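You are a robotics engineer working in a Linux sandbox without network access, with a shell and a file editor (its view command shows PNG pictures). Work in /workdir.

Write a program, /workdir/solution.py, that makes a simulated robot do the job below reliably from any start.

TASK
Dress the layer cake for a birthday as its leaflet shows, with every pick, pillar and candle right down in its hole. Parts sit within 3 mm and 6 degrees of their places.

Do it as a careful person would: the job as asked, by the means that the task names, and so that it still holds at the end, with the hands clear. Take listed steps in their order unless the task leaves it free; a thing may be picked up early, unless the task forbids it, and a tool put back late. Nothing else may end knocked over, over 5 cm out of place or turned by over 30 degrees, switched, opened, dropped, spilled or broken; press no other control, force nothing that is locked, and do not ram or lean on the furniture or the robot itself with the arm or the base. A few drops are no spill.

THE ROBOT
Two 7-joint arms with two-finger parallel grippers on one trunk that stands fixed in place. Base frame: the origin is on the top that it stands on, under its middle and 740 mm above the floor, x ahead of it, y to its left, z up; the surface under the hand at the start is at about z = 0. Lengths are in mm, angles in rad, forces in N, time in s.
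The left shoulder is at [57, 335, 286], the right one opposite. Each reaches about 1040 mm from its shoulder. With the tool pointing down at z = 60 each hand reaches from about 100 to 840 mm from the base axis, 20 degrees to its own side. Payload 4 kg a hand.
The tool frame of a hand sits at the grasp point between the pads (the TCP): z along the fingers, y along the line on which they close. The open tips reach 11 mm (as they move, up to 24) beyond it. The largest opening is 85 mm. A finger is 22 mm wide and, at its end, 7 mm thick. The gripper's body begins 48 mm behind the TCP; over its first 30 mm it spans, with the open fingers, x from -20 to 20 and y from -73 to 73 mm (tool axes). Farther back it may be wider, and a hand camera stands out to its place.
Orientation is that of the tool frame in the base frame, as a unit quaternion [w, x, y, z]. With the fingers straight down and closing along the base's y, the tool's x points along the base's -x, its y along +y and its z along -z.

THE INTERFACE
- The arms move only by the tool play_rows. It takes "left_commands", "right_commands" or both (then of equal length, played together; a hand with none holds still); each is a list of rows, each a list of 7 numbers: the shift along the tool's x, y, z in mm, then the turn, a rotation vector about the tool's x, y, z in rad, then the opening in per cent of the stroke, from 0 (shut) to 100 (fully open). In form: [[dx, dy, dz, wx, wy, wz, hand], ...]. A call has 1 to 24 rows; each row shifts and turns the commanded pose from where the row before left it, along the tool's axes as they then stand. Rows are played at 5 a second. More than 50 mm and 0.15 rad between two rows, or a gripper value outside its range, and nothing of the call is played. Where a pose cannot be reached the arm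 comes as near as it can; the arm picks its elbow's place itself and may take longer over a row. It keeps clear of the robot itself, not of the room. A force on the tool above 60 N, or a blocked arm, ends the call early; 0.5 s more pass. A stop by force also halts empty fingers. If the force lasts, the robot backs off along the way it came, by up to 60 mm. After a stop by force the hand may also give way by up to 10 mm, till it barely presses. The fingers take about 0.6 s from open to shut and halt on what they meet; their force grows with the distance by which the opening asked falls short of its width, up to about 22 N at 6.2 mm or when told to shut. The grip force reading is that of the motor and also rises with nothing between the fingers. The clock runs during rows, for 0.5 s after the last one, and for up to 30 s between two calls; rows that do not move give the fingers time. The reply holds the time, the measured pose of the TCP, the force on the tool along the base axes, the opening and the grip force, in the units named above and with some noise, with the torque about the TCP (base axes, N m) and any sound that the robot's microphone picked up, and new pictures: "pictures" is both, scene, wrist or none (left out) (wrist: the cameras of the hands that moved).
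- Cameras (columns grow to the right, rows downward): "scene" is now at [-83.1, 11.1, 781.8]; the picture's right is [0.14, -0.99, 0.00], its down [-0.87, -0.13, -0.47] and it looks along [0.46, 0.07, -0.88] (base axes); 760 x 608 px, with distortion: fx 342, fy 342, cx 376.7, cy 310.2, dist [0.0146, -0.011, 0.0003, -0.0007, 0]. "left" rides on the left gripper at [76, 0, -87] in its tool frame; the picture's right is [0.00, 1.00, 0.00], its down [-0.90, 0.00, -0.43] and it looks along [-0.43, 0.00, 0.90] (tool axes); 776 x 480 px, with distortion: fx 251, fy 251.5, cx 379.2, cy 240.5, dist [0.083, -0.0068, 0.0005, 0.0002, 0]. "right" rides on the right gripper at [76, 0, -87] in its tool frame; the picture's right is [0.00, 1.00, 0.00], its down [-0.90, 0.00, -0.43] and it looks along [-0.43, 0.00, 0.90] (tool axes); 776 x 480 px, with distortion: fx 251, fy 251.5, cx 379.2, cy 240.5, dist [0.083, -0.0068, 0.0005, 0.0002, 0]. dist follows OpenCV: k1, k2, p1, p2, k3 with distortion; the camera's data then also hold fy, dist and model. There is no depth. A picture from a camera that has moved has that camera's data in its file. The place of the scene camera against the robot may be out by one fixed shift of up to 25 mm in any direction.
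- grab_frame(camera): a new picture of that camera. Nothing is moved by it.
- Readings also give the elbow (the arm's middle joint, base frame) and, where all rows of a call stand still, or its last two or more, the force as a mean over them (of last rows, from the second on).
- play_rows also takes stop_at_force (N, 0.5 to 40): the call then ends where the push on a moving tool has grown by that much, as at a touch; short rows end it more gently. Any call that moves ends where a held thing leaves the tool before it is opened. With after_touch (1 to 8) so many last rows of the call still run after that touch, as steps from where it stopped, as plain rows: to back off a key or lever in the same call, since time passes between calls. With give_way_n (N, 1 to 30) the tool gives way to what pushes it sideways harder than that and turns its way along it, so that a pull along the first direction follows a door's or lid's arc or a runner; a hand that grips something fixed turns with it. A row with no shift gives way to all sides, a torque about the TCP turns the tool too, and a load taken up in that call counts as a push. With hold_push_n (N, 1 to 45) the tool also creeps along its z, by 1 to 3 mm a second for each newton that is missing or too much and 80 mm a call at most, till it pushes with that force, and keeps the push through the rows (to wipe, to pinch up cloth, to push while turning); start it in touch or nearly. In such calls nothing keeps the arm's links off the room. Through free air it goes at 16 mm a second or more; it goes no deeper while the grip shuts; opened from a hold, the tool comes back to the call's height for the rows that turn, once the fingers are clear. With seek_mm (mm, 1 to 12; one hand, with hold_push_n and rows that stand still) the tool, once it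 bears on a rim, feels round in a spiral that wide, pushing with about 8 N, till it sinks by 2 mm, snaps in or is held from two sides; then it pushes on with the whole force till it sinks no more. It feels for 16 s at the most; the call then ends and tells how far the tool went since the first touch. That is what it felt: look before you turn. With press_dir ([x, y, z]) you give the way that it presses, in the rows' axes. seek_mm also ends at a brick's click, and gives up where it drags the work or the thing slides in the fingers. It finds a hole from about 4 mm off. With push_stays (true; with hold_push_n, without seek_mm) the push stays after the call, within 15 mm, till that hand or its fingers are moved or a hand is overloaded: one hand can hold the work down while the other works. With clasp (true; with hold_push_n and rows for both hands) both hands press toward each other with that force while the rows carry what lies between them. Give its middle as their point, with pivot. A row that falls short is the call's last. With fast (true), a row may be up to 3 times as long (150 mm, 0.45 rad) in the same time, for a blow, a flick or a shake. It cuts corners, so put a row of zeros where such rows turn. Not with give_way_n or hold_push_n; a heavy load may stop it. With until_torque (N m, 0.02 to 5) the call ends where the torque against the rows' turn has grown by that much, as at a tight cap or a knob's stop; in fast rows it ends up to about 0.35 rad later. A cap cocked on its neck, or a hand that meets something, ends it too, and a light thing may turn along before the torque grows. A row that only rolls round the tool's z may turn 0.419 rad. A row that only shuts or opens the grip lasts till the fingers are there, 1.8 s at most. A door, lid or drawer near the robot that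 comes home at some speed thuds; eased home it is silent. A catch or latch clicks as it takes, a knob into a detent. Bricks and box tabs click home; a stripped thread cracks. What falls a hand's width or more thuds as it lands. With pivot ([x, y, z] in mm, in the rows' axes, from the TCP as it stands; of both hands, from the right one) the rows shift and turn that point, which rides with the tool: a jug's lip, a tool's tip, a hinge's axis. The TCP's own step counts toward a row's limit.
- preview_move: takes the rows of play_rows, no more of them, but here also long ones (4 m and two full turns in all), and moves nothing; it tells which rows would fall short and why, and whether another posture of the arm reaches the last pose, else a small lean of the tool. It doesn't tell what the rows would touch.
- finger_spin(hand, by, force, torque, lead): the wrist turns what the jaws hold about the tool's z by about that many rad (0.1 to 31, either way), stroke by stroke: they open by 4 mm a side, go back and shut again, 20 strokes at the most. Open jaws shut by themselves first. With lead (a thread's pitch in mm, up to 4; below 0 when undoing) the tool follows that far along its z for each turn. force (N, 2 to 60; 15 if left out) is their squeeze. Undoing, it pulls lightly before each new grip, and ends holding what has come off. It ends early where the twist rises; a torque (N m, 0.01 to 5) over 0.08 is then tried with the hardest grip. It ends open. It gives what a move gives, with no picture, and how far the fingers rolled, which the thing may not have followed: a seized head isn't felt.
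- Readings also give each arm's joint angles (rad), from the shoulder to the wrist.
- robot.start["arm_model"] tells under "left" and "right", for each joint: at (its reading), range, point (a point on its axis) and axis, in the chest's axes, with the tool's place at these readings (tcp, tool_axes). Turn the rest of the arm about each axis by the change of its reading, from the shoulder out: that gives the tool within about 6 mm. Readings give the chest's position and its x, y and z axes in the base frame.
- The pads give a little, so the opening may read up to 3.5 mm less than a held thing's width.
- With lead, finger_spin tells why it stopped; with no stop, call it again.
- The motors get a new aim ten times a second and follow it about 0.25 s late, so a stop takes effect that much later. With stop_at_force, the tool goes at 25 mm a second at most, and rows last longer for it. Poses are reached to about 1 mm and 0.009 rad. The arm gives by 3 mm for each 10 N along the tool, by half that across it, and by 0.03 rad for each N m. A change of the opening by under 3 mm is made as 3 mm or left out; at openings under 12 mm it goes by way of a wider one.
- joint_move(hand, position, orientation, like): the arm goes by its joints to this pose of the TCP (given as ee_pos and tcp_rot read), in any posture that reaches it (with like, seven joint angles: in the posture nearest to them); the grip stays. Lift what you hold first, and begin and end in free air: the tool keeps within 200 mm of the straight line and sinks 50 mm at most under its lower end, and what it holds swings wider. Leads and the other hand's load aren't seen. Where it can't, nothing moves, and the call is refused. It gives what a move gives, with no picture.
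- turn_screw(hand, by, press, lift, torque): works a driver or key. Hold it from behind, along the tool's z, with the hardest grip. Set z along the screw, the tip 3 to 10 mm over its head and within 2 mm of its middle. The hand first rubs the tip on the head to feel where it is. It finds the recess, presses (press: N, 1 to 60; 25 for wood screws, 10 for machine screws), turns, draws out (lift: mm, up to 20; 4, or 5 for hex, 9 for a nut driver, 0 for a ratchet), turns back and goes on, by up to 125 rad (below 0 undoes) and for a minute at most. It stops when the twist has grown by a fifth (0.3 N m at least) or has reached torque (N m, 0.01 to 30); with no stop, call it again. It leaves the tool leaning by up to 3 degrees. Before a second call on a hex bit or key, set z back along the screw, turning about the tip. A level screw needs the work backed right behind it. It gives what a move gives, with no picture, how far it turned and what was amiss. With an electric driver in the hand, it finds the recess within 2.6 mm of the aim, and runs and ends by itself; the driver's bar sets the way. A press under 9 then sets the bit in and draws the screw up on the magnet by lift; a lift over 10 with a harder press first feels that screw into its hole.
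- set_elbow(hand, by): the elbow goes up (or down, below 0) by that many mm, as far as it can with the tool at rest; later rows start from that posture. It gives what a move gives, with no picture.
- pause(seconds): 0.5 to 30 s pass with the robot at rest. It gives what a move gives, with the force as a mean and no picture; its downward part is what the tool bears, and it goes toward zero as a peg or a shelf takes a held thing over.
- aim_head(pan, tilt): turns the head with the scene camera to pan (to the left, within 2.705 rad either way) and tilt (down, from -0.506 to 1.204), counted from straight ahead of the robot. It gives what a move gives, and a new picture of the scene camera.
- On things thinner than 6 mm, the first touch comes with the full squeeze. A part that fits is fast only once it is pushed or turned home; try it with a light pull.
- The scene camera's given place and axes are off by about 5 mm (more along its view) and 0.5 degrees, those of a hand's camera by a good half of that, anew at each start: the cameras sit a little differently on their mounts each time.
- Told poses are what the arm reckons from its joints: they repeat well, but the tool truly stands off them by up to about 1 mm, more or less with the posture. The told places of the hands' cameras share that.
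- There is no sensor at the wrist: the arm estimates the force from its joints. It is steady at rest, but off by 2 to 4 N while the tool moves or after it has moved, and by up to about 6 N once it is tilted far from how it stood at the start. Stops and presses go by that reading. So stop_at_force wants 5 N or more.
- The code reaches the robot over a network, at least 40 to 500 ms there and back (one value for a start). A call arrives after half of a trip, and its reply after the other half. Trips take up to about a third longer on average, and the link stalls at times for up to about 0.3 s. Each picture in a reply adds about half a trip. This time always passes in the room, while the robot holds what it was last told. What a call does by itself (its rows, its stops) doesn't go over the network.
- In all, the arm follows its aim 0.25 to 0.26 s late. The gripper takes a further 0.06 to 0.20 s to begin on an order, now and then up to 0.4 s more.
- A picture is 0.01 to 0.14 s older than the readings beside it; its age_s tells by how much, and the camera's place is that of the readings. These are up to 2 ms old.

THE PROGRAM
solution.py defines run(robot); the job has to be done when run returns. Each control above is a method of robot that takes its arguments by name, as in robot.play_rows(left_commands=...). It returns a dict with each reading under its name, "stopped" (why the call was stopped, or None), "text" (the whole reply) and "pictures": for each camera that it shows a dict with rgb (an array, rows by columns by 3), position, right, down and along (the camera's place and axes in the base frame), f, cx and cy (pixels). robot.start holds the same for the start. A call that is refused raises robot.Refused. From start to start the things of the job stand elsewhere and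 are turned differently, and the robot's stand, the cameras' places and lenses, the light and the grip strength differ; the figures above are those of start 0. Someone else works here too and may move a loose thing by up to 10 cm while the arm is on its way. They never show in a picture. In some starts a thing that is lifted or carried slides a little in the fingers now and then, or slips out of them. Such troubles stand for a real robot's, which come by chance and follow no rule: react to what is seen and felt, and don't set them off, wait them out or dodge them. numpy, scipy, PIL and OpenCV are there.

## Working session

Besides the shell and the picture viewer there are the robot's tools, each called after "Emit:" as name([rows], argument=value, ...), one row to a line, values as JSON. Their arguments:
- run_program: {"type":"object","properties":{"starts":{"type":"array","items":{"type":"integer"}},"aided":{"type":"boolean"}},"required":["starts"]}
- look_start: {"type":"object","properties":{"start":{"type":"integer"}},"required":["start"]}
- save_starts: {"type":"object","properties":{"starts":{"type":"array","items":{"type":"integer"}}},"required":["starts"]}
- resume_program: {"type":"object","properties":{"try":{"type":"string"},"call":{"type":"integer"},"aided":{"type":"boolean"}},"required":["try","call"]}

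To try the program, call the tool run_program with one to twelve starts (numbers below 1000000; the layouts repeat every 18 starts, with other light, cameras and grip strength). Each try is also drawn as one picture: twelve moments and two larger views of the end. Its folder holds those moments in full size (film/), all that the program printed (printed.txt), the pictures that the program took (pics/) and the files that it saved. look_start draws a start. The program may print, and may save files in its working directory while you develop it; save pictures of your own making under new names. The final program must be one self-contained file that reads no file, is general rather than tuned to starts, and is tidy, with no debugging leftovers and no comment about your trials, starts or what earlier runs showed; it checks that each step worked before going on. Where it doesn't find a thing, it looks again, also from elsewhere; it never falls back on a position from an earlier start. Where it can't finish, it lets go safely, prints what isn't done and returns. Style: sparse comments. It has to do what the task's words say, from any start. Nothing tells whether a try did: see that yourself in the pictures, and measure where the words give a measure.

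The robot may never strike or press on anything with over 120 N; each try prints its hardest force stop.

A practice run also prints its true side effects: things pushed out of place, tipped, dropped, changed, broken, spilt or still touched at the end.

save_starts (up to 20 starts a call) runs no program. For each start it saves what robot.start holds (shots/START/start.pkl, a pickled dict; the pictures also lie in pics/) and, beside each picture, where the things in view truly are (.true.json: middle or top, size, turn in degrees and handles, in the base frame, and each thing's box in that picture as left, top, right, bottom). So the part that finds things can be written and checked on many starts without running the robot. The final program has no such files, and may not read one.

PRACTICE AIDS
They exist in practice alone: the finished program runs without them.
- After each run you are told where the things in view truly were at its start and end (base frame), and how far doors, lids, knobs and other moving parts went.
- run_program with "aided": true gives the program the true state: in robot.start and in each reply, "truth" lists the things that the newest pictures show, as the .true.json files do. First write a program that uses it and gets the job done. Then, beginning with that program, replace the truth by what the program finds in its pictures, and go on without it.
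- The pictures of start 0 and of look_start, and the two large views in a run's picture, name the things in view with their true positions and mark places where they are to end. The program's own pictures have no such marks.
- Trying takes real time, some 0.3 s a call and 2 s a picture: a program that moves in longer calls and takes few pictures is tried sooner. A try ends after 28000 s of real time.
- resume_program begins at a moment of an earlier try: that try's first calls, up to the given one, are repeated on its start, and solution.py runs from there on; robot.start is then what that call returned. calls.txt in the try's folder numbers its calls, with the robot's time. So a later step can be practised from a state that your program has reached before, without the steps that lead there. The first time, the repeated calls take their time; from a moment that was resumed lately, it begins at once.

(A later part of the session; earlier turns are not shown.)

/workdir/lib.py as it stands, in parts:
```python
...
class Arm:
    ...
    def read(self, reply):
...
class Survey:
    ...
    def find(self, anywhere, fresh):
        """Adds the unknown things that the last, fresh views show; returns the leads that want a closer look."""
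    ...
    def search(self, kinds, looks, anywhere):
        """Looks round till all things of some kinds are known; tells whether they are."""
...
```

```bash
cd /workdir && cat t/c2.py; echo -----; cat t/c1.py; echo ----; cat hv.py; echo ----; cat xlog.py; echo ---; cat t/r1.py; echo; cat t/s4.py; echo ---; cat t/r8.py
```

```text
import sys,glob,re,copy; sys.path.insert(0,'/workdir')
from hv import *
from scipy.sparse import lil_matrix
np.set_printoptions(precision=1,suppress=True,linewidth=220)
SC=np.array([1,1,1,1e3,1e3,1e3])
def load(k): return pickle.load(open(f'/workdir/t/rings_{k}.pkl','rb'))
def thin(sights):
    out=[]
    for s in sights:
        if all(o[1].camera.name!=s[1].camera.name or norm(o[1].told[:3,3]-s[1].told[:3,3])>25 for o in out): out.append(s)
    return out
def bundle(sights,cake,ss=.6,sr=.0015,pm=(3,.005)):
    n=len(sights); doubt=np.r_[loose(*pm),loose(*pm),20,20,.3,.002,.002,.2,np.tile(loose(ss,sr),n)]
    def f(c):
        e=[]
        for j,(i,v,h,px) in enumerate(sights):
            k=0 if v.camera.name=='left' else 6
            v.camera.mount=twist(c[k:k+6])@twist(c[18+6*j:24+6*j])
            e.append((v.project(apply(cake@twist(c[12:18]),h))-px).ravel()/.25)
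        return np.concatenate(e+[c/doubt])
    r=least_squares(f,np.zeros(len(doubt)),x_scale=doubt,loss='soft_l1',max_nfev=30)
    return r.x,np.sqrt(np.mean(r.fun[:-len(doubt)]**2))*.25
if __name__=='__main__':
  for k in sys.argv[1:]:
    d=load(k); s=thin(d['sights']); x,rms=bundle(s,d['cake'])
    ck=d['cake']@twist(x[12:18]); print(k,len(s),'rms %.2f'%rms,'cake-true: first',d['cake'][:2,3]-d['truth']['centre'][:2],'all',ck[:2,3]-d['truth']['centre'][:2],'slip rms',np.sqrt((x[18:].reshape(-1,6)**2).mean(0))*SC)
    for j,c in enumerate(('left','right')): print('   ',c,untwist(d['cams'][c]['mount'])*SC,'all',x[6*j:6*j+6]*SC)
-----
"""collect ring sights of all hand views of a run -> pickle"""
import sys,glob,re,copy; sys.path.insert(0,'/workdir')
from hv import *
DEV['quiet']=True
def collect(run,n):
    D=data(run,n); out=[]; S=state(D,14,n); cams=copy.deepcopy(D[16]['cams']); cake0=state(D,16,n).cake.pose
    for i in range(3,len(D)):
        st=D[i]
        if st['view']['camera']=='scene': continue
        if any(t[0]=='PLATE' and t[2] for t in st['things']): break
        S=state(D,max(i,16),n,S)
        v=mkview(S,st)
        if v.scale(S.cake.centre)<0.7: continue
        p=fit(CAKE,S.cake.pose,[v],S.around(S.cake),standing(4,.01))[0]
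        pairs=rings_in(v,p,S.around(S.cake) if i>14 else [])
        if len(pairs)>=3:
            w=copy.copy(v); w.raw=None; w.camera=Camera(v.camera.name); w.robot=None
            for k in('colours',): w.__dict__.pop(k,None)
            out.append((i,w,*map(np.array,zip(*pairs))))
    tr=next(t for st in D if st['truth'] for t in st['truth'] if t['name']=='layer cake')
    pickle.dump(dict(sights=out,cams=cams,cake=cake0,truth=tr),open(f'/workdir/t/rings_{run}_{n}.pkl','wb'))
    print(run,n,len(out),flush=True)
for a in sys.argv[1:]:
    r,n=a.split('_'); collect(r,int(n))
----
"""held views: python hv.py RUN N i j k ... -> crops around the held thing (or place) in those records"""
import sys
from ds import *
def state(D,i,n,S=None):
    st=D[i]; S=S or Job(fake.Fake(n%18))
    for k,c in st['cams'].items(): vars(S.cameras[k]).update(c)
    S.things[:]=[]
    for k,p,pl in st['things']: S.things.append(Thing(getattr(lib,k),p.copy())); S.things[-1].placed=pl
    if S.all(CAKE): S.cake=S.all(CAKE)[0]; S.leaflet=S.all(LEAFLET)[0]
    for a,d in zip(S.arms,st['arms']):
        a.pose,a.q,a.width,a.grip=d['pose'],d['q'],d['width'],d['grip']; a.held=S.things[d['held']] if d['held'] is not None else None
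    return S
def crop(D,i,n,near=None,mm=55,size=300,draw=True):
    S=state(D,i,n); v=mkview(S,D[i])
    th=min(S.things[4:],key=lambda t:norm(t.centre-near)) if near is not None else next(a.held for a in S.arms if a.held)
    c=th.centre if near is None else np.array(near,float); u=v.project(c).round(); half=int(mm*v.scale(c)); k=size/(2*half)
    im=cv2.resize(cv2.getRectSubPix(v.raw,(2*half,2*half),tuple(map(float,u-.5))),(size,size),interpolation=cv2.INTER_CUBIC)
    if draw:
        p,_,_=outline(th.kind,th.pose,v,S.around(th))
        for a in (v.project(apply(th.pose,p))-u+half+.5)*k-.5: cv2.circle(im,tuple((a*16).round().astype(int).tolist()),10,(255,0,0),-1,cv2.LINE_AA,4)
    cv2.putText(im,'%d %s t%d'%(i,v.camera.name,D[i]['t']),(2,12),0,.45,(0,0,255),1); return im
def data(run,n): return stream(f'/workdir/runs/{run}_start{n}/views.pkl')
if __name__=='__main__':
    run,n=sys.argv[1],int(sys.argv[2]); D=data(run,n); ims=[]; near=None; mm=55
    for a in sys.argv[3:]:
        if a=='held': near=None
        elif a[0]=='w': mm=int(a[1:])
        elif ',' in a: near=np.array(eval(a),float)
        else:
            for i in (range(int(a.split('-')[0]),int(a.split('-')[1])+1) if '-' in a else [int(a)]): ims.append(crop(D,i,n,near,mm))
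    sheet(ims,5)
----
import pickle,time,traceback,os
np.set_printoptions(precision=1,suppress=True,linewidth=200)
DEV=dict(job=None,truth=[],t=0,log=None,n=0,calls=0,quiet=False)
def note(*a):
    s=' '.join(str(x) for x in a)
    if DEV['log']: DEV['log'].write('%4d %3d %3d %s\n'%(DEV['t'],DEV['calls'],DEV['n'],s)); DEV['log'].flush()
    elif not DEV['quiet']: print(s)
def kname(kind): return next(k for k,v in globals().items() if v is kind)
def record(S,views,reply):
    if not DEV['log']: return
    for w in views:
        d={k:v for k,v in vars(w).items() if k not in('rgb','colours','camera','raw')}
        d.update(camera=w.camera.name,jpg=cv2.imencode('.jpg',w.raw[...,::-1],[cv2.IMWRITE_JPEG_QUALITY,97,cv2.IMWRITE_JPEG_SAMPLING_FACTOR,cv2.IMWRITE_JPEG_SAMPLING_FACTOR_444])[1])
        st=dict(view=d,cams={k:dict(vars(c)) for k,c in S.cameras.items()},things=[(kname(t.kind),t.pose.copy(),t.placed) for t in S.things],
                arms=[dict(pose=a.pose,q=a.q,width=a.width,grip=a.grip,held=S.things.index(a.held) if a.held in S.things else None) for a in S.arms],truth=reply.get('truth'),t=DEV['t'])
        with open('views.pkl','ab') as f: pickle.dump(st,f)
        DEV['n']+=1
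def change(a,b,kind):
    return 'd %s %s'%(apply(b,kind.centre[None])[0]-apply(a,kind.centre[None])[0],np.degrees(a[:3,:3]@untwist(inv(a)@b)[3:]))
def truth(th):
    c=th.centre; s='at %s yaw %.0f tilt %.0f'%(c,np.degrees(yaw_of(th.pose)),np.degrees(np.arccos(th.pose[2,2].clip(-1,1))))
    tr=[t for t in DEV['truth'] or [] if t['name'].split()[-1]==th.kind.name.split()[-1] and t['name']!='layer cake']
    if tr:
        t=min(tr,key=lambda t:norm(c-t['centre']))
        if norm(c-t['centre'])<40: s+=' TRUE %s yaw %s tilt %s'%(np.array(t['centre'])-c,t['yaw'],t['tilt'])
    return s
class Spy:
    def __init__(s,r): s.r=r; s.Refused=r.Refused; s.start=r.start
    def __getattr__(s,k):
        def f(**a):
            try: o=getattr(s.r,k)(**a)
            except s.Refused as e: note('REFUSED',k,e); raise
            DEV['calls']+=1; DEV['t']=o.get('time',DEV['t'])
            if o.get('truth'): DEV['truth']=o['truth']
            with open('calls.pkl','ab') as fh: pickle.dump(dict(n=DEV['calls'],k=k,a=a,o={x:o[x] for x in o if x not in('pictures','truth','text','arm_model')},aims=[x.aim for x in DEV['job'].arms]),fh)
            if DEV['calls']>=DEV.get('limit',1e9): raise KeyboardInterrupt
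            if o.get('stopped'):
                note('STOP',k,o['stopped'][:90])
                if 'blocked' in o['stopped'] or 'force' in o['stopped'] and 'asked' not in o['stopped']:
                    note('   at',{x:o[x] for x in o if x.endswith(('ee_pos','angles','ft_force'))},{x:a[x] for x in a if x in('position','like')})
                    DEV['job'].overview()
            for l in o.get('text','').splitlines():
                if l.lower().startswith(('sound','heard','microphone')) or 'thud' in l: note('SOUND',l[:150])
            return o
        return f
def watch(job):
    DEV.update(job=job,log=open('log.txt','w'))
    job.robot=Spy(job.robot)
    for a in job.arms: a.robot=job.robot
    record(job,job.views,job.robot.start)
def surveyed(job):
    note('SURVEYED missing',[k.name for k in job.missing()],'cpu',round(time.process_time()))
    for c in job.cameras.values(): note(c.name,untwist(c.mount)*[1,1,1,1e3,1e3,1e3])
    if os.path.exists('/workdir/ONLY_SURVEY'): raise Trouble('survey only')
    _insist=job.insist
    def insist(action,tries):
        try: return _insist(action,tries)
        except Trouble as e:
            note('GAVE UP',e)
            if sum(t.placed for t in job.things)>7 or any(t.placed for t in job.all(PILLAR)) or all(t.placed for t in job.all(BEE)) and len(job.all(BEE))==6: raise
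            DEV['gaveup']=DEV.get('gaveup',0)+1
            if DEV['gaveup']>2: raise
    if DEV['truth']: job.insist=insist
---
"""replay surveys: python t/r1.py part -> per run found things vs truth, and (match,vote) of all accepted candidates"""
import sys,glob,re,time; sys.path.insert(0,'/workdir')
from rp import *
runs=[(m[1],int(m[2])) for f in sorted(glob.glob('/workdir/runs/02[04567]_start*')+glob.glob('/workdir/runs/019_*')) for m in [re.search(r'(\d+)_start(\d+)',f)]]
part=int(sys.argv[1]); runs=runs[part::2]
if len(sys.argv)>2: runs=[r for r in runs if r[1] in map(int,sys.argv[2:])]
lib.DEV['quiet']=True
for run,n in runs:
    log=open(f"/workdir/runs/{run}_start{n}/log.txt").read().splitlines()
    if not any("SURVEYED" in l for l in log): continue
    last=int(next(l for l in log if 'SURVEYED' in l).split()[2]); first=int(next(l for l in log if 'cand' in l).split()[2])
    D=data(run,n); J=at(run,n,last-1,D); J.things[:]=[t for t in J.things if t.kind not in COUNTS]
    V=[mkview(J,D[i]) for i in range(last)]
    J.views=V[3:first]; J.find(False,len(J.views))
    for v in V[first:]:
        if v.camera.name!='scene': J.review(v); J.views.append(v); J.find(False,1)
    T=truth(n%18); out=[]
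    for t in J.things:
        if t.kind in COUNTS and t.kind not in STEMS or t.kind is HIVE: out.append('%s %.2f'%(t.kind.name[:2],t.merit))
        elif t.kind in COUNTS:
            e=min([norm(t.centre-x['centre']) for x in T if x['name'].split()[-1]==t.kind.name.split()[-1]]+[999])
            if t.kind in (PILLAR,HOLDER) or t.merit<.45:
                vs=J.best_views(t.centre,J.views); m=fit(t.kind,t.pose,vs,J.around(t),standing(2))[1] if vs else -1
                out.append('%s%s %.2f/m%.2f'%(t.kind.name[0],'' if e<12 else '!'+str(t.centre.round()),t.merit,m))
    print(run,n,[k.name for k in J.missing()],' '.join(out),flush=True)

import sys,glob,re,collections,numpy as np
np.set_printoptions(precision=1,suppress=True,linewidth=200)
R=collections.defaultdict(list); F=collections.Counter(); M=collections.defaultdict(list)
for f in sorted(sum([glob.glob('/workdir/runs/'+p) for p in sys.argv[1:]],[])):
    L=open(f+'/log.txt').read().splitlines(); kind=None
    for j,l in enumerate(L):
        m=re.search(r'== (\w+)',l)
        if m: kind=m.group(1)
        m=re.search(r'  off \[(.*?)\] \[(.*?)\]',l)
        if m and 'side' not in l:
            R[kind].append(np.array((m.group(1)+' '+m.group(2)).split(),float)); M[kind].append(float(re.search(r'seated ([\d.]+)',L[j-1]).group(1)))
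        m=re.search(r'!!  (.*)',l)
        if m: F[m.group(1)[:95]]+=1
for k,v in R.items():
    v=np.array(v); print(k,len(v),'med',np.median(v,0),'mad',1.48*np.median(np.abs(v-np.median(v,0)),0),'max',np.abs(v).max(0),'merit',np.percentile(M[k],[0,10,50]).round(2).tolist())
for k,c in F.most_common(): print(c,k)
---
"""end-state deviations from the last truths of a run"""
import sys,glob,re; sys.path.insert(0,'/workdir')
from hv import *
def ends(f):
    D=stream(f+'/views.pkl'); T=[st['truth'] for st in D if st['truth']]
    cake=next(t for tr in T[::-1] for t in tr if t['name']=='layer cake'); C=upright(*cake['centre'][:2],0,rad(cake['yaw']))
    last=T[-1]; out={}
    def dev(name,zs,places):
        best={}
        for tr in T[len(T)//6:]:
            ck=next((t for t in tr if t['name']=='layer cake'),None)
            for t in tr:
                if ck and name in t['name'] and abs(t['centre'][2]-zs)<4:
                    C=upright(*ck['centre'][:2],0,rad(ck['yaw'])); d=norm(apply(C,places)[:,:2]-t['centre'][:2]); k=d.argmin()
                    if d[k]<8: best[k]=(d[k],t['centre'][2]-zs,t['tilt'],t['yaw']-ck['yaw'])
        return best
    res=[]
    for name,z,pl in (('bee',75,ring(0,92,12)),('pillar',87,ring(0,46,12)),('plate',157,ring(0,0,1)),('hexagon',152,ring(0,41.5,12)),('beehive',196,ring(0,0,1)),('holder',169,ring(0,41.5,12)),('birthday',203,ring(0,41.5,12))):
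        b=dev(name if name!='bee' else 'sugar bee',z,pl)
        if b:
            v=np.array(list(b.values())); s='%s %d: %.1f z%d t%d'%(name[:4] if name!='beehive' else 'hive',len(b),v[:,0].max(),np.abs(v[:,1]).max(),v[:,2].max())
            if name in('bee','plate','hexagon'): s+=' y%d'%np.abs((v[:,3]+15)%30-15).max()
            res.append(s)
    print(f[-12:],' | '.join(res))
for pat in sys.argv[1:]:
    for f in sorted(glob.glob('/workdir/runs/'+pat)): ends(f)
```

```bash
cd /workdir && cat src/f_plan.py; sed -n 1,200p runs/028_start128/log.txt | grep -n -i -E "candle" | head -5; grep -n -E '== (birthday )?candle' runs/028_start128/log.txt | head
```

```text
# ---------------------------------------------------------------- choosing grips

# How far above its lower end the finger tips hold a part from the top, and its width there.
TOP_GRIP = {BEE: (33, 16), HOLDER: (21.5, 15), PILLAR: (70, 22), CANDLE: (31, 8),
            HIVE: (5, 32), HEXAGON: (14, 50), PLATE: (40, 12)}
# The stretches of the axis by which a lying part can be taken, and its width there.
STEMS = {BEE: [(4, 26, 4)], HOLDER: [(4, 18, 4), (21, 30, 15)], PILLAR: [(7, 35, 12), (42, 79, 16)],
         CANDLE: [(1, 48, 8)], HIVE: [(2, 22, 32)]}
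# How far each part goes into what bears it.
DEPTH = {BEE: 26, PILLAR: 35, PLATE: 9.5, HEXAGON: 4.5, HIVE: 14, HOLDER: 18, CANDLE: 12}
# How much wider than a part the fingers open.
PLAY = 9
CAMERA_IN_HAND = frame(np.array([76.4, 0, -86.7]), (-0.4305, 0, 0.9025), Y)


def has_flats(kind, width):
    """Whether pads that are so far apart lie on faces of a part, and so set its turn about its axis."""
    return kind is HEXAGON or kind is BEE and width > 12


def is_askew(kind, width):
    """Whether the pads bear on the edges of a bee's body."""
    return kind is BEE and width > TOP_GRIP[BEE][1] + 0.3


def squared(kind, grip, width):
    """A part's pose in the hand as flat pads leave it: midway between them, with its axis along them."""
    level = (finger_reach(width) * Z - 6 * Z - grip[:3, 3]) @ grip[:3, 2]
    held, axis = apply(grip, level * Z[None])[0] * [1, 0, 1], grip[:3, 2] * [1, 0, 1]
    return frame(held, axis, np.cross(Y, axis) if has_flats(kind, width) else grip[:3, 0]) @ shift(-level * Z)


def top_grips(kind, tilts=(0,)):
    """Poses of the tool in the part's frame, and how poor each hold is."""
    level, width = TOP_GRIP[kind]
    count = kind.symmetry if kind in (BEE, HEXAGON) else 24
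    roll, tilt = combos(np.arange(count) * 2 * np.pi / count, rad(tilts))
    inset = 4 + 8 * np.abs(np.sin(tilt))
    return (turn("z", roll) @ shift(Z * (level + inset + 3 * np.abs(tilt))[:, None]) @ turn("y", np.pi + tilt)
            @ shift(Z * (inset - finger_reach(width))[:, None])), 5 * np.abs(tilt)


def side_grips(thing, low, high, width):
    """Poses of the tool across a stretch of a part's stem, no lower than the table allows, and how poor each hold is."""
    pitches = rad(np.arange(-60, 91, 7.5)) - wrap(np.arcsin(thing.pose[2, 2].clip(-1, 1)), rad(7.5))
    roll, pitch, level, depth = combos(rad(np.arange(-180, 180, 7.5)), pitches, np.linspace(low - 6, high, 20), (4, 7, 10, 13))
    poses = (frame(thing.pose[:3, 3], thing.pose[:3, 2], Z + 1e-3 * X) @ turn("z", roll) @ shift(level[:, None] * Z)
             @ turn("y", pitch - np.pi / 2) @ shift((depth - finger_reach(width))[:, None] * Z))
    poses, pitch, level, depth = (values[poses[:, 2, 2] < -0.45] for values in (poses, pitch, level, depth))
    back = (height(place_balls(poses, hand_balls(width + PLAY)[:PAD_BALLS])) - 0.4).clip(max=0) / poses[:, 2, 2]
    poses, along = poses @ shift(-back[:, None] * Z), np.arange(low + 0.5, high) - level[:, None]
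    across, behind = along * np.cos(pitch)[:, None], (depth - back)[:, None] - along * np.sin(pitch)[:, None]
    contact = (((np.abs(across) < 10) & (behind < 35)) * ramp(behind, 1, 7)).sum(1)
    cost = 14 / contact.clip(1) + 2 * (1 + poses[:, 2, 2]) + np.abs(poses[:, 2, 1])
    keep = np.flatnonzero((contact > 3.5) & ((back < 3) | (depth == 4)))
    keep = keep[np.argsort(cost[keep] + 3 * np.random.default_rng(thing.failures).random(len(keep)))[:2500]]
    poses, cost = poses[keep], cost[keep]
    wider = [Thing(Kind("", [solid]), thing.pose) for solid in thing.kind.solids if solid.half[0] > width / 2 + 1]
    free = np.minimum(*(room(place_balls(poses, hand_balls(width + extra)), wider, 5.0) for extra in (0, PLAY)))
    poses, cost = poses[free > 1.2], (cost + 1.5 / free.clip(1))[free > 1.2]
    return np.concatenate([poses, poses @ turn("z", np.pi)]), np.tile(cost, 2)


def receiving_grips(kind, grip, width):
    """The top grips that one hand can take while the other holds the part with a grip of some width."""
    grips, giver = top_grips(kind)[0], place_balls(inv(grip), hand_balls(round(width)))
    for back, extra in ((0, 0), (0, 2 * PLAY), (15, 2 * PLAY)):
        grips = grips[ball_gap(place_balls(grips @ shift(-back * Z), hand_balls(TOP_GRIP[kind][1] + extra)), giver) > 1.5]
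    return grips


def lane(poses, width, things):
    """The clearance of the hand on its way down to each of the poses, and in closing there; the tips may graze the table."""
    opened = place_balls(poses, hand_balls(width + PLAY))
    gaps = [room(place_balls(poses, hand_balls(width)[:PAD_BALLS]), things, 15.0), 15 * height(opened)]
    return np.min(gaps + [room(opened + [0, 0, up, 0], things, 15.0) for up in (0, 25, 70)], 0)


def is_hidden(point, poses, things):
    """Whether things stand between a point and the camera of a hand at each of the poses."""
    eyes = (poses @ CAMERA_IN_HAND)[:, None, :3, 3]
    return distance(point + unit(eyes - point) * np.arange(15, 100, 8.0)[:, None], things).min(1) < 6


def rank(arms, thing, poses, costs, width):
    """The arms and grips that have room at a part, about the best first."""
    down = poses[:, 2, 2] < -0.45
    poses, costs = poses[down], costs[down]
    unseen = ramp(apply(inv(poses), thing.centre[None])[:, 0, 0], 0, -10)
    costs = costs + 0.6 * unseen + 0.3 * arms[0].random.random(len(poses))
    costs = costs + 0.5 * np.array([arm.awkwardness(poses) for arm in arms])
    order = np.argsort(costs.min(0))[:(costs.min(0) < 25).sum()]
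    things, waiting = arms[0].obstacles(thing), []
    for first in range(0, len(order), 150):
        batch = order[first:first + 150]
        hidden = is_hidden(thing.centre, shift(35 * Z) @ poses[batch], things)
        for i, gap, extra in zip(batch, lane(poses[batch], width, things), 0.5 * hidden):
            waiting += [(cost + extra + 6 / gap, i, arm.name) for cost, arm in zip(costs[:, i], arms) if gap > 1 and cost < 25]
        waiting.sort()
        bound = costs[:, batch[-1]].min() + 0.8 if first + 150 < len(order) else np.inf
        while waiting and waiting[0][0] < bound:
            _, i, name = waiting.pop(0)
            yield next(arm for arm in arms if arm.name == name), poses[i]


def pick_plans(arms, thing, seat, spared):
    """Arms, grips and widths for a part, and whether it can then be placed, handed over or only moved.

    The spared arm is to place it only if the other one can't."""
    def from_top(tilts):
        poses, costs = top_grips(kind, tilts)
        for arm, pose in rank(arms, thing, thing.pose @ poses, costs, TOP_GRIP[kind][1]):
            fits = arm is not spared and len(placings(arm, inv(pose) @ thing.pose, thing, seat))
            yield arm, pose, TOP_GRIP[kind][1], "place" if fits else "move"

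    def from_side(group):
        for low, high, width in STEMS.get(kind, ()) if group else ():
            for arm, pose in itertools.islice(rank(group, thing, *side_grips(thing, low, high, width), width), 200):
                fits = arm in givers and len(receiving_grips(kind, inv(pose) @ thing.pose, width))
                yield arm, pose, width, "hand over" if fits else "move"

    kind, makeshifts = thing.kind, []
    givers = [arm for arm in arms if len(placings(arm.other, inv(top_grips(kind)[0][0]), thing, seat))]
    if spared in givers:
        givers = [spared]
    else:
        spared = None
    for plan in itertools.chain(from_top([0, -15, 15, -30, 30]), from_side(givers), from_top([-45, 45, -60, 60])):
        if plan[-1] == "move":
            makeshifts.append(plan)
        else:
            yield plan
    yield from makeshifts
    yield from from_side([arm for arm in arms if arm not in givers])


def crampedness(spots, thing, things):
    """How poor some places on the table are for taking a part from."""
    gaps = distance(spots + 10 * Z, things, far=200.0) - thing.kind.radius
    stands = norm(np.abs(spots[:, :2]) - shoulder(1)[:2])
    return ramp(norm(spots), 420, 720) * 3 + 6 * (ramp(spots[:, 0], 240, -200) + ramp(stands, 260, 60) + ramp(gaps, 60, -20))


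def pushes(thing, things, table):
    """The shifts, best first, that take a part over the table to where it has more room."""
    bearing, far = combos(rad(np.arange(0, 360, 15)), (30, 55, 80, 110))
    shifts = heading(bearing) * far[:, None]
    gaps = room(place_balls(shift(np.linspace(0, 1, 10)[:, None, None] * shifts) @ thing.pose, thing.kind.balls), things)
    ends = thing.centre * [1, 1, 0] + shifts
    off_table = np.array([norm(table.points[::3] - end).min() for end in (ends + 30 * heading(bearing))])
    costs = crampedness(ends, thing, things) + far / 80 + (gaps[0].clip(max=1) - gaps.min(0)).clip(0) / 1.5
    costs += np.random.default_rng(thing.failures).random(len(costs)) * (0.5 + thing.failures / 3)
    behind = thing.spot * [1, 1, 0] + 8 * Z - heading(bearing)[:, None] * np.arange(10, 70, 4.0)[:, None]
    finger = behind[np.arange(len(behind)), (distance(behind, [thing]) > 7).argmax(1)]
    return [shifts[i] for i in np.argsort(costs) if off_table[i] < 15 and distance(finger[i], things) > 3]


def push_plans(arms, thing, table):
    """The part, arms and ways on which shut fingers come down behind it, push it and leave."""
    things, hand = arms[0].obstacles(thing), hand_balls(0)
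    bearing, lean, roll = combos(rad(np.arange(0, 360, 20)), rad([5, 20, 35, 48, 60]), rad(np.arange(0, 360, 30)))
    tools = turn("z", bearing) @ turn("y", np.pi + lean) @ turn("z", roll)
    pads = place_balls(tools, hand[:PAD_BALLS])
    low = pads[..., 2:3] < height(pads)[:, None, None] + 7
    foot = (pads[..., :3] * low).sum(1) / low.sum(1)
    tools = shift((thing.spot - foot) * [1, 1, 0] + (2.5 - height(pads))[:, None] * Z) @ tools
    tools = tools[height(place_balls(tools, hand[PAD_BALLS:])) > 4]
    costs = np.array([arm.awkwardness(tools) for arm in arms])
    tools, costs = tools[costs.min(0) < 25], costs[:, costs.min(0) < 25]
    for push, aside in itertools.product(pushes(thing, things, table)[:40], (0, 9, -9)):
        backs = np.arange(10, 80, 4.0)
        starts = shift(aside * np.cross(Z, unit(push)) - backs[:, None, None] * unit(push)) @ tools
        clear = room(place_balls(starts, hand[::2]), [thing], 6.0) > 4
        back, start = backs[clear.argmax(0)], starts[clear.argmax(0), np.arange(len(tools))]
        end = shift(push + (back - 14).clip(4, 22)[:, None] * unit(push)) @ start
        ways = np.array([shift(35 * Z) @ start, start, end, shift(35 * Z) @ end])
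        ways = np.concatenate([ways[:1] @ shift(-70 * Z), ways, ways[-1:] @ shift(-70 * Z)])
        gaps = room(place_balls(ways[:3], hand), [thing], 15.0).min(0) - 1
        for pose in [*ways, *(ways[1:] + ways[:-1]) / 2, *np.linspace(start, end, 18)]:
            gaps[gaps > 1.5] = np.minimum(gaps[gaps > 1.5], room(place_balls(pose[gaps > 1.5], hand), things, 15.0))
        raking = (-tools[:, :3, 2] @ unit(push)).clip(0)
        totals = 0.5 * costs + back / 20 + 4 * raking ** 2 + 6 / gaps.clip(0.1) + 50 * ((gaps <= 1.5) | ~clear.any(0))
        for a, i in zip(*np.unravel_index(np.argsort(totals, None)[:min(8, (totals < 25).sum())], totals.shape)):
            yield thing, arms[a], ways[:, i]


def placings(arm, grip, thing, seat):
    """The poses, best first, in which an arm that has this grip can hold a part on its seat."""
    count = thing.kind.symmetry or 24
    poses = seat @ turn("z", np.arange(count) * 2 * np.pi / count) @ inv(grip)
    things = arm.obstacles(thing)
    gaps = lane(poses, TOP_GRIP[thing.kind][1], things)
    hidden = is_hidden(seat[:3, 3] + DEPTH[thing.kind] * Z, poses, things)
    costs = arm.awkwardness(poses) + 8 / gaps.clip(0.1) + 2 * hidden
    return poses[np.argsort(costs)[:(costs < 30).sum()]]


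def meetings(giver, taker, grips, cake):
    """Poses of both hands at which the taker can get the part from the giver, best first."""
    count = 8000
    parts = twist(np.c_[giver.random.uniform((200, -220, 170), (480, 220, 330), (count, 3)),
                        Rotation.random(count, giver.random).as_rotvec()])
    gives, takes = parts @ inv(giver.grip), parts @ grips[giver.random.integers(len(grips), size=count)]
    keep = ((gives[:, 2, 2] < 0.1) & (takes[:, 2, 2] < 0.1) & ((takes[:, 1, 2] - gives[:, 1, 2]) * giver.side > 0.8)
            & (distance(parts[:, :3, 3], giver.obstacles(), far=80.0) > 70))
    parts, gives, takes = parts[keep], gives[keep], takes[keep]
    cost = (giver.awkwardness(gives) + taker.awkwardness(takes) + parts[:, 2, 3] / 200
            + ramp(norm(parts[:, :2, 3] - cake.pose[:2, 3]), 160, 110))
    return [(gives[i], takes[i]) for i in np.argsort(cost)[:60]]


14:  57  27  15   cand candle 0.7 [ 364. -165.   36.] 1.0
15:  57  27  15   cand candle 0.68 [ 366. -265.   35.] 1.0
16:  57  27  15   cand candle 0.66 [ 364. -214.   35.] 1.0
952:2969 2113 424 == candle at [ 364.1 -165.1   35.5] yaw -0 tilt 0 TRUE [-1.1  0.1  0.5] yaw -89.0 tilt 0
978:3032 2160 433 == candle at [ 362.3 -215.9   35.5] yaw 7 tilt 0 TRUE [0.7 0.9 0.5] yaw -89.0 tilt 0
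1087:3438 2420 499 == candle at [ 365.6 -265.1   35.5] yaw -9 tilt 0 TRUE [-1.6  0.1  0.5] yaw -89.0 tilt 0
```

```bash
cd /workdir && sed -n 952,1125p runs/028_start128/log.txt | cut -c1-220
```

```text
2969 2113 424 == candle at [ 364.1 -165.1   35.5] yaw -0 tilt 0 TRUE [-1.1  0.1  0.5] yaw -89.0 tilt 0
2977 2116 425   refit candle match 0.85 n 30 vote 0.76 shown 0.67 d [-1.   0.2 -0. ] [-0.  -0.  -2.9]
2977 2116 425   refit rack match 0.60 n 39 vote 0.90 shown 0.49 d [-1.  -1.4 -0. ] [-0.  -0.  -0.2]
2977 2116 425   refit candle match 0.86 n 34 vote 0.63 shown 0.67 d [ 0.1 -1.5  0. ] [-0.   0.   0.3]
2980 2117 425   plan left place w 8 gap 10.9 [-0.  0. -1.] [-0.   0.  55.5] [-0.  0. -1.]
2982 2119 426   refit candle match 0.85 n 19 vote 0.92 shown 0.67 d [-2.4 -0.9  0. ] [ 0.  -0.  -0.3]
2982 2119 426   refit rack match 0.75 n 107 vote 0.92 shown 0.95 d [-2.3 -1.5  0. ] [-0.   0.   0.5]
2982 2119 426   refit candle match 0.83 n 16 vote 0.94 shown 0.67 d [-2.2 -0.8  0. ] [ 0.  -0.   0.1]
2985 2121 427   refit candle match 0.79 n 26 vote 0.94 shown 0.67 d [-1.8 -1.5 -0. ] [ 0.  -0.  -0.6]
2985 2121 427   refit rack match 0.73 n 101 vote 0.91 shown 0.83 d [-0.   0.1  0. ] [-0.   0.   0.1]
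2985 2121 427   refit candle match 0.85 n 23 vote 0.96 shown 0.67 d [-2.3 -0.5  0. ] [ 0.  -0.   0.4]
2989 2124 427    settle 2 [-0.2  0.2  0.7]
2990 2125 427    settle 0 [-0.   0.1  0.6]
2992 2126 427   closed 8.0 [ 0.1 -0.1 -0.1] [-0.2  0.   0.2] at [ 361.5 -166.3   35.5] yaw -13 tilt 0 TRUE [0.5 0.3 0.5] yaw -90.0 tilt 1
3000 2130 428   refit holder match 0.83 n 34 vote 0.44 shown 0.61 d [-0.2 -0.6  0. ] [-0.  0.  0.]
3009 2134 430   refit holder match 0.86 n 42 vote 0.23 shown 0.61 d [0.2 0.1 0. ] [-0.  0.  0.]
3009 2134 430   side off [-1.7 -1.6 -0.5]
3009 2134 430   grip candle match 0.72 (0.76) n 85 d [-1.2  0.7 -0.7] [-0.6  0.2 -1.8] w 8.0
3012 2137 430    settle 2 [-0.2 -0.2 -0.2]
3012 2137 430   tip at [392.8  42.6 219.1] yaw 94 tilt 0 TRUE [ 0.2  2.4 -0.1] yaw 14.0 tilt 1
3027 2155 430    free [0.7 1.5 0.7 1.  1.  1.5 1.4 1.7 1.4 1.8 1.4 1.1 1.4 1.2 1.2 1.7 2.5 3.3] [ 0.1 -1.2  3.3] [-0.7 -1.5 -0.6]
3031 2158 432   refit holder match 0.70 n 29 vote 0.50 shown 0.31 d [-0.2  0.2  0. ] [-0.  0. -0.]
3031 2158 432   side off [-0.6 -0.1  0.3]
3031 2158 432   seated 0.70 n 84 at [393.9  44.1 203.9] yaw 63 tilt 0 TRUE [-0.9  0.9 -0.9] yaw 14.0 tilt 0
3031 2158 432   off [ 2.2 -0.6  2. ] [-0.4 -0.1  0.7]
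3032 2160 433   cake 0.49 0.49 [4.8 0.9 0. ] 4.6 
3032 2160 433 == candle at [ 362.3 -215.9   35.5] yaw 7 tilt 0 TRUE [0.7 0.9 0.5] yaw -89.0 tilt 0
3039 2162 433   plan left place w 8 gap 10.8 [-0. -0. -1.] [ 0.   0.  55.5] [-0. -0. -1.]
3041 2164 434   refit candle match 0.90 n 19 vote 0.89 shown 0.67 d [-0.2 -1.3  0. ] [ 0.   0.  -0.5]
3041 2164 434   refit rack match 0.78 n 92 vote 0.91 shown 0.86 d [-0.1 -0.8  0. ] [-0.  -0.   0.5]
3041 2164 434   refit candle match 0.85 n 12 vote 0.65 shown 0.44 d [-1.3 -0.5  0. ] [ 0.  -0.  -1.2]
3044 2166 435   refit candle match 0.90 n 26 vote 0.94 shown 0.67 d [-0.4 -1.9  0. ] [0.  0.  0.4]
3044 2166 435   refit rack match 0.78 n 92 vote 0.94 shown 0.83 d [ 0.1 -0.3  0. ] [-0.   0.   0.4]
3044 2166 435   refit candle match 0.73 n 7 vote -0.42 shown 0.04 d [-0.9  0.3 -0. ] [-0.  -0.  -0.4]
3047 2169 435    settle 2 [ 0.1 -0.5 -0.3]
3049 2170 435    settle 0 [-0.3 -0.   0.1]
3050 2171 435   closed 8.0 [ 0.2 -0.   0.4] [-0.2 -0.6 -0.2] at [ 362.  -217.7   35.5] yaw 11 tilt 0 TRUE [2.  1.7 0.5] yaw -89.0 tilt 0
3057 2175 436   refit holder match 0.73 n 34 vote 0.35 shown 0.61 d [-0.8 -3.8  0. ] [0. 0. 0.]
3067 2179 438   refit holder match 0.85 n 41 vote 0.17 shown 0.61 d [-0.4  0.3  0. ] [-0.  0. -0.]
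3067 2179 438   side off [0.4 0.3 0.3]
3067 2179 438   grip candle match 0.58 (0.61) n 80 d [ 4.   0.1 -2.2] [-0.9  0.8 -1. ] w 7.6
3070 2181 440   refit holder match 0.83 n 42 vote 0.17 shown 0.61 d [0.2 0.4 0. ] [-0.  0. -0.]
3070 2181 440   side off [0.4 0.5 0.4]
3070 2181 440   grip candle match 0.52 (0.56) n 74 d [ 0.1  0.  -0.4] [-0.7 -0.2 -1.2] w 7.6
3077 2188 440    settle 6 [-0.2 -0.2 -0.3]
3077 2188 440   tip at [330.7   7.6 219.3] yaw -25 tilt 0 TRUE [-1.7  0.4 -3.3] yaw -123.0 tilt 1
3087 2200 440    felt 7.4 [ 0.1 -0.1  1.5  1.5  1.7  1.5  1.8  2.1  2.8  3.5  4.1] [-1.1 -1.2  4.6] [-1.8 -1.6 -1.6] None
3090 2203 442   refit holder match 0.84 n 43 vote 0.23 shown 0.61 d [ 0.  -0.3  0. ] [-0.  0.  0.]
3090 2203 442   side off [0.4 0.2 0.3]
3090 2203 442   grip candle match 0.53 (0.57) n 76 d [-0.2  0.1 -0.4] [-0.7 -0.2 -2. ] w 7.6
3098 2211 442    settle 6 [-0.7  0.8 -0.4]
3098 2211 442   tip at [331.3   6.2 219.1] yaw -23 tilt 0 TRUE [-1.3 -0.2 -3.1] yaw -123.0 tilt 1
3108 2223 442    felt 7.4 [-0.2  2.   2.   1.5  2.1  2.2  2.2  2.6  4.   4.8  5. ] [-0.6 -1.4  5.4] [ 0.1  0.9 -2.3] None
3111 2226 444   refit holder match 0.86 n 43 vote 0.14 shown 0.61 d [-0.2  0.6  0. ] [-0.  0.  0.]
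3111 2226 444   side off [0.3 0.4 0.4]
3111 2226 444   grip candle match 0.54 (0.58) n 74 d [0.2 0.1 0.4] [-0.7  0.1  1. ] w 7.6
3115 2229 444    settle 2 [-0.1 -0.2  0. ]
3115 2229 444   tip at [331.5   7.9 218.9] yaw -24 tilt 0 TRUE [-1.5  0.1 -2.9] yaw -123.0 tilt 1
3125 2241 444    felt 7.4 [0.3 1.7 1.8 1.6 2.2 2.1 2.3 3.  3.8 3.9 4.7] [-0.5 -0.4  5.4] [-0.   0.6 -1.9] None
3128 2244 446   refit holder match 0.84 n 43 vote 0.14 shown 0.61 d [0.2 0.2 0. ] [-0.  0.  0.]
3128 2244 446   side off [0.3 0.4 0.4]
3128 2244 446   grip candle match 0.56 (0.60) n 78 d [0.1 0.1 0.5] [-1.   0.9 -0.7] w 7.6
3136 2252 446    settle 6 [ 0.3  0.9 -0.1]
3136 2252 446   tip at [330.3   9.5 219. ] yaw -24 tilt 0 TRUE [-1.3  0.5 -2. ] yaw -123.0 tilt 2
3144 2262 446    felt 9.0 [1.  0.9 0.9 2.7 2.6 2.8 2.6 3.3 3.6] [-0.5 -0.8  4.6] [-0.3  0.3 -0.7] None
3147 2265 448   refit holder match 0.85 n 43 vote 0.18 shown 0.61 d [ 0.3 -0.1  0. ] [-0.  0. -0.]
3147 2265 448   side off [0.3 0.4 0.4]
3147 2265 448   grip candle match 0.54 (0.57) n 77 d [-0.4 -0.   0. ] [-0.6  0.2 -1.2] w 7.6
3151 2267 448    settle 1 [-0.1  0.  -0.3]
3151 2267 448   tip at [329.6   7.8 219.3] yaw -22 tilt 0 TRUE [-1.6  0.2 -2.3] yaw -122.0 tilt 2
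3160 2279 448    felt 7.4 [0.4 0.9 1.  2.6 2.7 2.8 2.4 2.7 2.8 3.5 3.6] [ 0.1 -1.   4.3] [-0.7  0.1 -1.5] None
3163 2282 450   refit holder match 0.87 n 43 vote 0.14 shown 0.61 d [0.3 0.2 0. ] [-0.  0. -0.]
3163 2282 450   side off [0.5 0.3 0.4]
3163 2282 450   grip candle match 0.56 (0.60) n 77 d [0.2 0.  0.3] [-0.5  0.2  1.2] w 7.6
3166 2284 450    settle 1 [ 0.  -0.3  0.2]
3166 2284 450   tip at [331.    7.  218.7] yaw -24 tilt 0 TRUE [-2.  -0.  -1.7] yaw -122.0 tilt 2
3176 2296 450    felt 7.4 [0.8 0.6 1.  1.3 1.4 2.4 2.1 2.4 2.6 3.6 3.9] [-0.9  0.1  4.7] [-0.9  0.2 -1.2] None
3177 2297 450 !!  the candle does not go into its place
3185 2301 451   cake 0.51 0.51 [4.8 1.  0. ] 0.5 
3190 2303 452   refit holder match 0.86 n 35 vote 0.42 shown 0.61 d [-0.3  0.1  0. ] [-0.  0. -0.]
3200 2307 454   refit holder match 0.86 n 43 vote 0.20 shown 0.61 d [-0.2  0.2  0. ] [-0.  0.  0.]
3200 2307 454   side off [-0.3 -0.2 -0. ]
3200 2307 454   grip candle match 0.58 (0.55) n 86 d [-0.3  0.1  3.8] [-1.2 -0.8 -0.7] w 7.6
3202 2309 456   refit holder match 0.83 n 42 vote 0.18 shown 0.61 d [ 0.  -0.1  0. ] [-0.  0.  0.]
3202 2309 456   side off [-0.3 -0.3  0. ]
3202 2309 456   grip candle match 0.57 (0.60) n 87 d [-0.7 -0.   0.3] [-1.2  1.9 -1.5] w 7.6
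3210 2317 456    settle 6 [-0.4 -0.2  0. ]
3210 2317 456   tip at [329.9   7.1 219.1] yaw -25 tilt 0 TRUE [-0.9  0.9  1.9] yaw -126.0 tilt 3
3223 2332 456    felt 2.0 [-0.3 -0.4  0.1  0.1  0.2  0.3  0.7  0.5  2.4  2.   2.7  2.   3.2  4.5] [-0.4 -0.3  5. ] [-0.8  0.2 -1.5] None
3227 2335 458   refit holder match 0.69 n 29 vote -0.39 shown 0.32 d [-0.2  0.4  0. ] [-0.  0. -0.]
3227 2335 458   side off [-0.3  0.2 -0.4]
3227 2335 458   seated 0.26 n 119 at [331.9   9.1 202.8] yaw -178 tilt 2 TRUE [ 26.1  17.9 -21.8] yaw -17.0 tilt 109
3227 2335 458 !!  the candle does not sit in its place
3236 2338 459   cake 0.50 0.50 [4.7 1.1 0. ] 2.1 
3240 2340 460   refit holder match 0.70 n 48 vote -0.41 shown 0.61 d [ 0.1 -0.3  0. ] [-0.  0. -0.]
3246 2343 461   side off [-0.7 -0.5  0.2]
3246 2343 461   seated 0.10 n 118 at [330.7   9.1 202. ] yaw -177 tilt 1 TRUE [ 27.3  17.9 -21. ] yaw -17.0 tilt 109
3246 2343 461   explore [193. -75.   8.] ['candle']
3255 2347 463   cake 0.43 0.43 [5.  0.7 0. ] -4.3 
3255 2347 463   explore [268. 126.   8.] ['candle']
3267 2351 465   cake 0.49 0.49 [5.2 1.3 0. ] 0.9 
3267 2351 465   explore [ 439. -132.    8.] ['candle']
3275 2355 467   cake 0.50 0.50 [5.1 1.1 0. ] 4.2 
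3275 2355 467   explore [427. 231.   8.] ['candle']
3289 2360 469   cake 0.51 0.51 [4.9 1.  0. ] 0.5 
3289 2360 469   explore [196. 327.   8.] ['candle']
3293 2363 471   cake 0.52 0.52 [4.8 1.1 0. ] 1.3 
3293 2363 471   explore [ 349. -375.    8.] ['candle']
3304 2367 473   cake 0.51 0.51 [4.7 1.1 0. ] 1.2 
3304 2367 473   explore [ 511. -162.    8.] ['candle']
3309 2370 475   cake 0.51 0.51 [4.7 1.  0. ] 4.3 
3309 2370 475   explore [ 304. -102.    8.] ['candle']
3319 2374 477   cake 0.49 0.49 [5.1 0.8 0. ] -4.3 
3319 2374 477   explore [ 121. -282.    8.] ['candle']
3333 2380 479   cake 0.49 0.49 [4.8 1.1 0. ] 0.6 
3333 2380 479   explore [103. 420.   8.] ['candle']
3352 2385 481   cake 0.51 0.51 [4.9 1.  0. ] -0.1 
3352 2385 481   explore [ 478. -438.    8.] ['candle']
3365 2390 483   cake 0.49 0.49 [4.8 1.  0. ] 0.8 
3365 2390 483   explore [532. 156.   8.] ['candle']
3372 2393 485   cake 0.50 0.50 [4.9 0.9 0. ] 2.9 
3372 2393 485   explore [139. 108.   8.] ['candle']
3378 2396 487   cake 0.36 0.05 [3.6 1.3 0. ] -0.7 
3378 2396 487   explore [ 109. -477.    8.] ['candle']
3390 2400 489   cake 0.49 0.49 [4.8 1.  0. ] -0.5 
3390 2400 489   explore [ 28. -57.   8.] ['candle']
3402 2404 491   cake 0.32 0.33 [5.4 1.3 0. ] -1.1 
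3402 2404 491   explore [526. 423.   8.] ['candle']
3414 2410 493   cake 0.49 0.49 [4.7 1.1 0. ] 1.7 
3414 2410 493   explore [259.  72.   8.] ['candle']
3421 2413 495   cake 0.46 0.46 [5.3 1.2 0. ] 2.5 
3421 2413 495   explore [127. -72.   8.] ['candle']
3427 2416 497   cake 0.45 0.45 [5.3 0.7 0. ] 5.8 
3427 2416 497   explore [538.  87.   8.] ['candle']
3438 2420 499   cake 0.45 0.45 [4.7 0.9 0. ] 2.6 
3438 2420 499 == candle at [ 365.6 -265.1   35.5] yaw -9 tilt 0 TRUE [-1.6  0.1  0.5] yaw -89.0 tilt 0
3448 2423 500   refit candle match 0.87 n 30 vote 0.77 shown 0.67 d [-1.5 -0.8 -0. ] [-0. -0.  3.]
3448 2423 500   refit rack match 0.63 n 105 vote 0.82 shown 0.94 d [ 0.9  0.8 -0. ] [-0.   0.   0.1]
3450 2424 500   plan left place w 8 gap 10.7 [-0. -0. -1.] [ 0.  -0.  55.5] [-0. -0. -1.]
3452 2426 501   refit candle match 0.91 n 19 vote 0.90 shown 0.67 d [-2.  -0.3 -0. ] [-0.  -0.  -1.9]
3452 2426 501   refit rack match 0.82 n 95 vote 0.90 shown 0.77 d [-2.4  0.1  0. ] [ 0.   0.  -0.1]
3456 2428 502   refit candle match 0.93 n 26 vote 0.94 shown 0.67 d [-1.6  0.3 -0. ] [-0. -0.  0.]
3456 2428 502   refit rack match 0.81 n 87 vote 0.91 shown 0.71 d [0.2 0.3 0. ] [-0.   0.  -0.1]
3458 2429 502    settle 0 [0.5 0.3 0.4]
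3462 2432 502    settle 1 [-0.4  0.5  0. ]
3463 2433 502   closed 7.6 [-0.4  0.4 -0.1] [-0.9 -1.9 -0.1] at [ 362.9 -265.6   35.5] yaw -4 tilt 0 TRUE [0.1 0.6 0.5] yaw -88.0 tilt 1
3470 2437 503   refit holder match 0.72 n 35 vote 0.47 shown 0.61 d [0.6 1.5 0. ] [-0. -0. -0.]
3481 2441 505   refit holder match 0.79 n 42 vote 0.48 shown 0.61 d [0.3 0.1 0. ] [ 0. -0.  0.]
3481 2441 505   side off [-1.2 -0.7  0.2]
3481 2441 505   grip candle match 0.76 (0.80) n 88 d [-0.3 -0.1 -0.8] [ 0.2  0.9 -2.9] w 7.6
3484 2444 505    settle 2 [-0.1 -0.   0.2]
3484 2444 505   tip at [331.1   9.8 218.7] yaw -70 tilt 0 TRUE [-0.1  0.2 -0.7] yaw -156.0 tilt 1
3499 2462 505    free [ 1.3  1.2  1.3  1.2  1.   0.6  0.8  0.7  0.7  0.6  0.2 -0.1  0.  -0.3  0.   0.  -0.1  2.5] [0.  0.3 2.5] [-0.4 -0.4 -0.7]
3503 2465 507   refit holder match 0.74 n 31 vote 0.27 shown 0.36 d [0.2 0.1 0. ] [-0. -0.  0.]
3503 2465 507   side off [-1.2 -0.6  0.3]
3503 2465 507   seated 0.70 n 80 at [330.8  10.4 203.2] yaw -178 tilt 2 TRUE [ 1.2 -0.4 -0.2] yaw -155.0 tilt 0
3503 2465 507   off [ 0.5 -0.4  1.2] [-1.1 -1.1 -0.2]
3504 2467 508   cake 0.51 0.51 [5.1 0.9 0. ] 4.2 
3504 2467 508   explore [214. -24.   8.] ['candle']
3508 2470 510   cake 0.32 0.29 [4.5 0.9 0. ] -0.6 
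3508 2470 510   explore [ 445. -117.    8.] ['candle']
3522 2474 512   cake 0.49 0.49 [4.7 1.  0. ] 2.0 
3522 2474 512   explore [436. 126.   8.] ['candle']
3527 2477 514   cake 0.46 0.46 [5.  0.8 0. ] 2.2 
3527 2477 514   explore [133.   0.   8.] ['candle']
3536 2481 516   cake 0.41 0.41 [2.2 1.5 0. ] 0.1 
3536 2481 516   explore [193. 300.   8.] ['candle']
3549 2487 518   cake 0.50 0.50 [4.6 1.1 0. ] 2.0 
3549 2487 518   explore [ 268. -348.    8.] ['candle']
3556 2490 520   cake 0.50 0.50 [4.9 1.1 0. ] 0.3 
3556 2490 520   explore [337. 438.   8.] ['candle']
3565 2494 522   cake 0.51 0.51 [4.9 1.1 0. ] 1.5 
3565 2494 522   explore [ 145. -195.    8.] ['candle']
3579 2499 524   cake 0.21 0.15 [5.4 1.1 0. ] -0.8 
```

```bash
cd /workdir && cat > t/l1.py <<'E'
"""descents that led to a release: creep of the force above 2.5 mm, and the outcome"""
import sys,glob,re,collections,numpy as np
np.set_printoptions(precision=1,suppress=True,linewidth=220)
DEPTH=dict(bee=26,pillar=35,plate=9.5,hexagon=4.5,hive=14,holder=18,candle=12)
R=collections.defaultdict(list)
for f in sorted(sum([glob.glob('/workdir/runs/'+p) for p in sys.argv[1:]],[])):
    L=open(f+'/log.txt').read().splitlines(); kind=None
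    for j,l in enumerate(L):
        m=re.search(r'== (\w+)',l)
        if m: kind=m.group(1)
        m=re.search(r'(felt ([-\d.]+)|free) \[(.*?)\] \[(.*?)\]',l)
        if m and (m[1]=='free' or float(m[2])<2.1):
            F=np.array(m[3].split()+([m[4].split()[2]] if m[1]!='free' else []),float); d=DEPTH[kind]
            rim=np.arange(d+4.2,max(d-5,2),-.8); lv=np.r_[rim,np.arange(rim[-1]-2,2.5,-2),np.arange(2,-.5,-.8)][:len(F)]
            if len(lv)!=len(F): continue
            ex=F-np.median(F[:5]); hi=ex[lv>2.3]
            out=next((x for x in L[j:j+8] if 'seated' in x),''); bad=any('does not sit' in x for x in L[j:j+8])
            R[kind].append((hi[-1],bad,f[-12:],l.split()[0],m[1],ex[-9:],out[out.find('TRUE'):]))
for k,v in R.items():
    h=np.array([x[0] for x in v]); print(k,len(v),'last excess above 2.3mm pct',np.percentile(h,[10,50,75,90,97]),'>1.5:',(h>1.5).sum(),'>2:',(h>2).sum(),'>2.5:',(h>2.5).sum(),'>3',(h>3).sum())
    for x in v:
        if x[1] or x[0]>3.2: print('    ',*x)
E
python t/l1.py '02[4-8]*'
```

```text
bee 174 last excess above 2.3mm pct [-0.9  0.4  1.2  1.9  2.5] >1.5: 29 >2: 15 >2.5: 5 >3 1
     1.7000000000000002 True /025_start30 460 free [-0.4  0.6  1.1  1.   1.7  0.   0.3 -0.1 -0.2] TRUE [ 0.8  0.2 -1.5] yaw 75.0 tilt 0
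pillar 84 last excess above 2.3mm pct [-1.1  0.4  1.   1.7  2.1] >1.5: 10 >2: 5 >2.5: 2 >3 0
plate 26 last excess above 2.3mm pct [-0.8  0.6  0.7  1.2  1.6] >1.5: 1 >2: 0 >2.5: 0 >3 0
hexagon 83 last excess above 2.3mm pct [-1.8 -0.3  0.3  1.   1.3] >1.5: 1 >2: 1 >2.5: 1 >3 0
     -0.6000000000000001 True /024_start14 1475 free [ 0.   0.1 -1.8 -1.  -0.6 -0.8  1.   1.2  0.3] TRUE [ 1.4 -0.6 -0. ] yaw 90.0 tilt 5
     0.5 True /024_start14 1550 felt -0.4 [-0.5 -0.4  1.1  0.3  0.5  0.2  2.5  2.9  3.8] TRUE [ 1.8 -0.7  0.6] yaw 90.0 tilt 6
     1.3 True /024_start15 4898 felt 1.2 [0.  0.2 0.2 0.2 0.2 0.9 1.3 1.2 3.4] TRUE [-1.   0.9  0.1] yaw 30.0 tilt 6
     0.19999999999999998 True /025_start27 2996 free [-0.8 -0.2  0.4  0.6  0.2  0.2  1.2  1.6  3. ] TRUE [ 0.4  0.2 -0.4] yaw -151.0 tilt 5
     1.3 True /025_start29 1452 felt 1.2 [-0.1  0.   0.5  0.8  0.4  0.3  1.3  2.1  3.3] TRUE [ 0.2 -0.5  0.3] yaw -29.0 tilt 5
hive 27 last excess above 2.3mm pct [-0.8  0.3  1.   1.6  1.8] >1.5: 4 >2: 0 >2.5: 0 >3 0
     -1.7999999999999998 True 026_start111 1623 felt 0.4 [-1.2 -1.1 -0.9 -0.8 -2.  -1.8 -0.7 -0.6  3.2] 1
holder 78 last excess above 2.3mm pct [-1.4  0.   0.5  1.   1.7] >1.5: 3 >2: 1 >2.5: 1 >3 0
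candle 78 last excess above 2.3mm pct [-0.9  0.2  0.9  1.4  1.7] >1.5: 7 >2: 1 >2.5: 1 >3 1
     4.4 True 028_start128 3223 felt 2.0 [0.6 0.4 2.3 1.9 2.6 1.9 3.1 4.4 4.9] TRUE [ 26.1  17.9 -21.8] yaw -17.0 tilt 109
```

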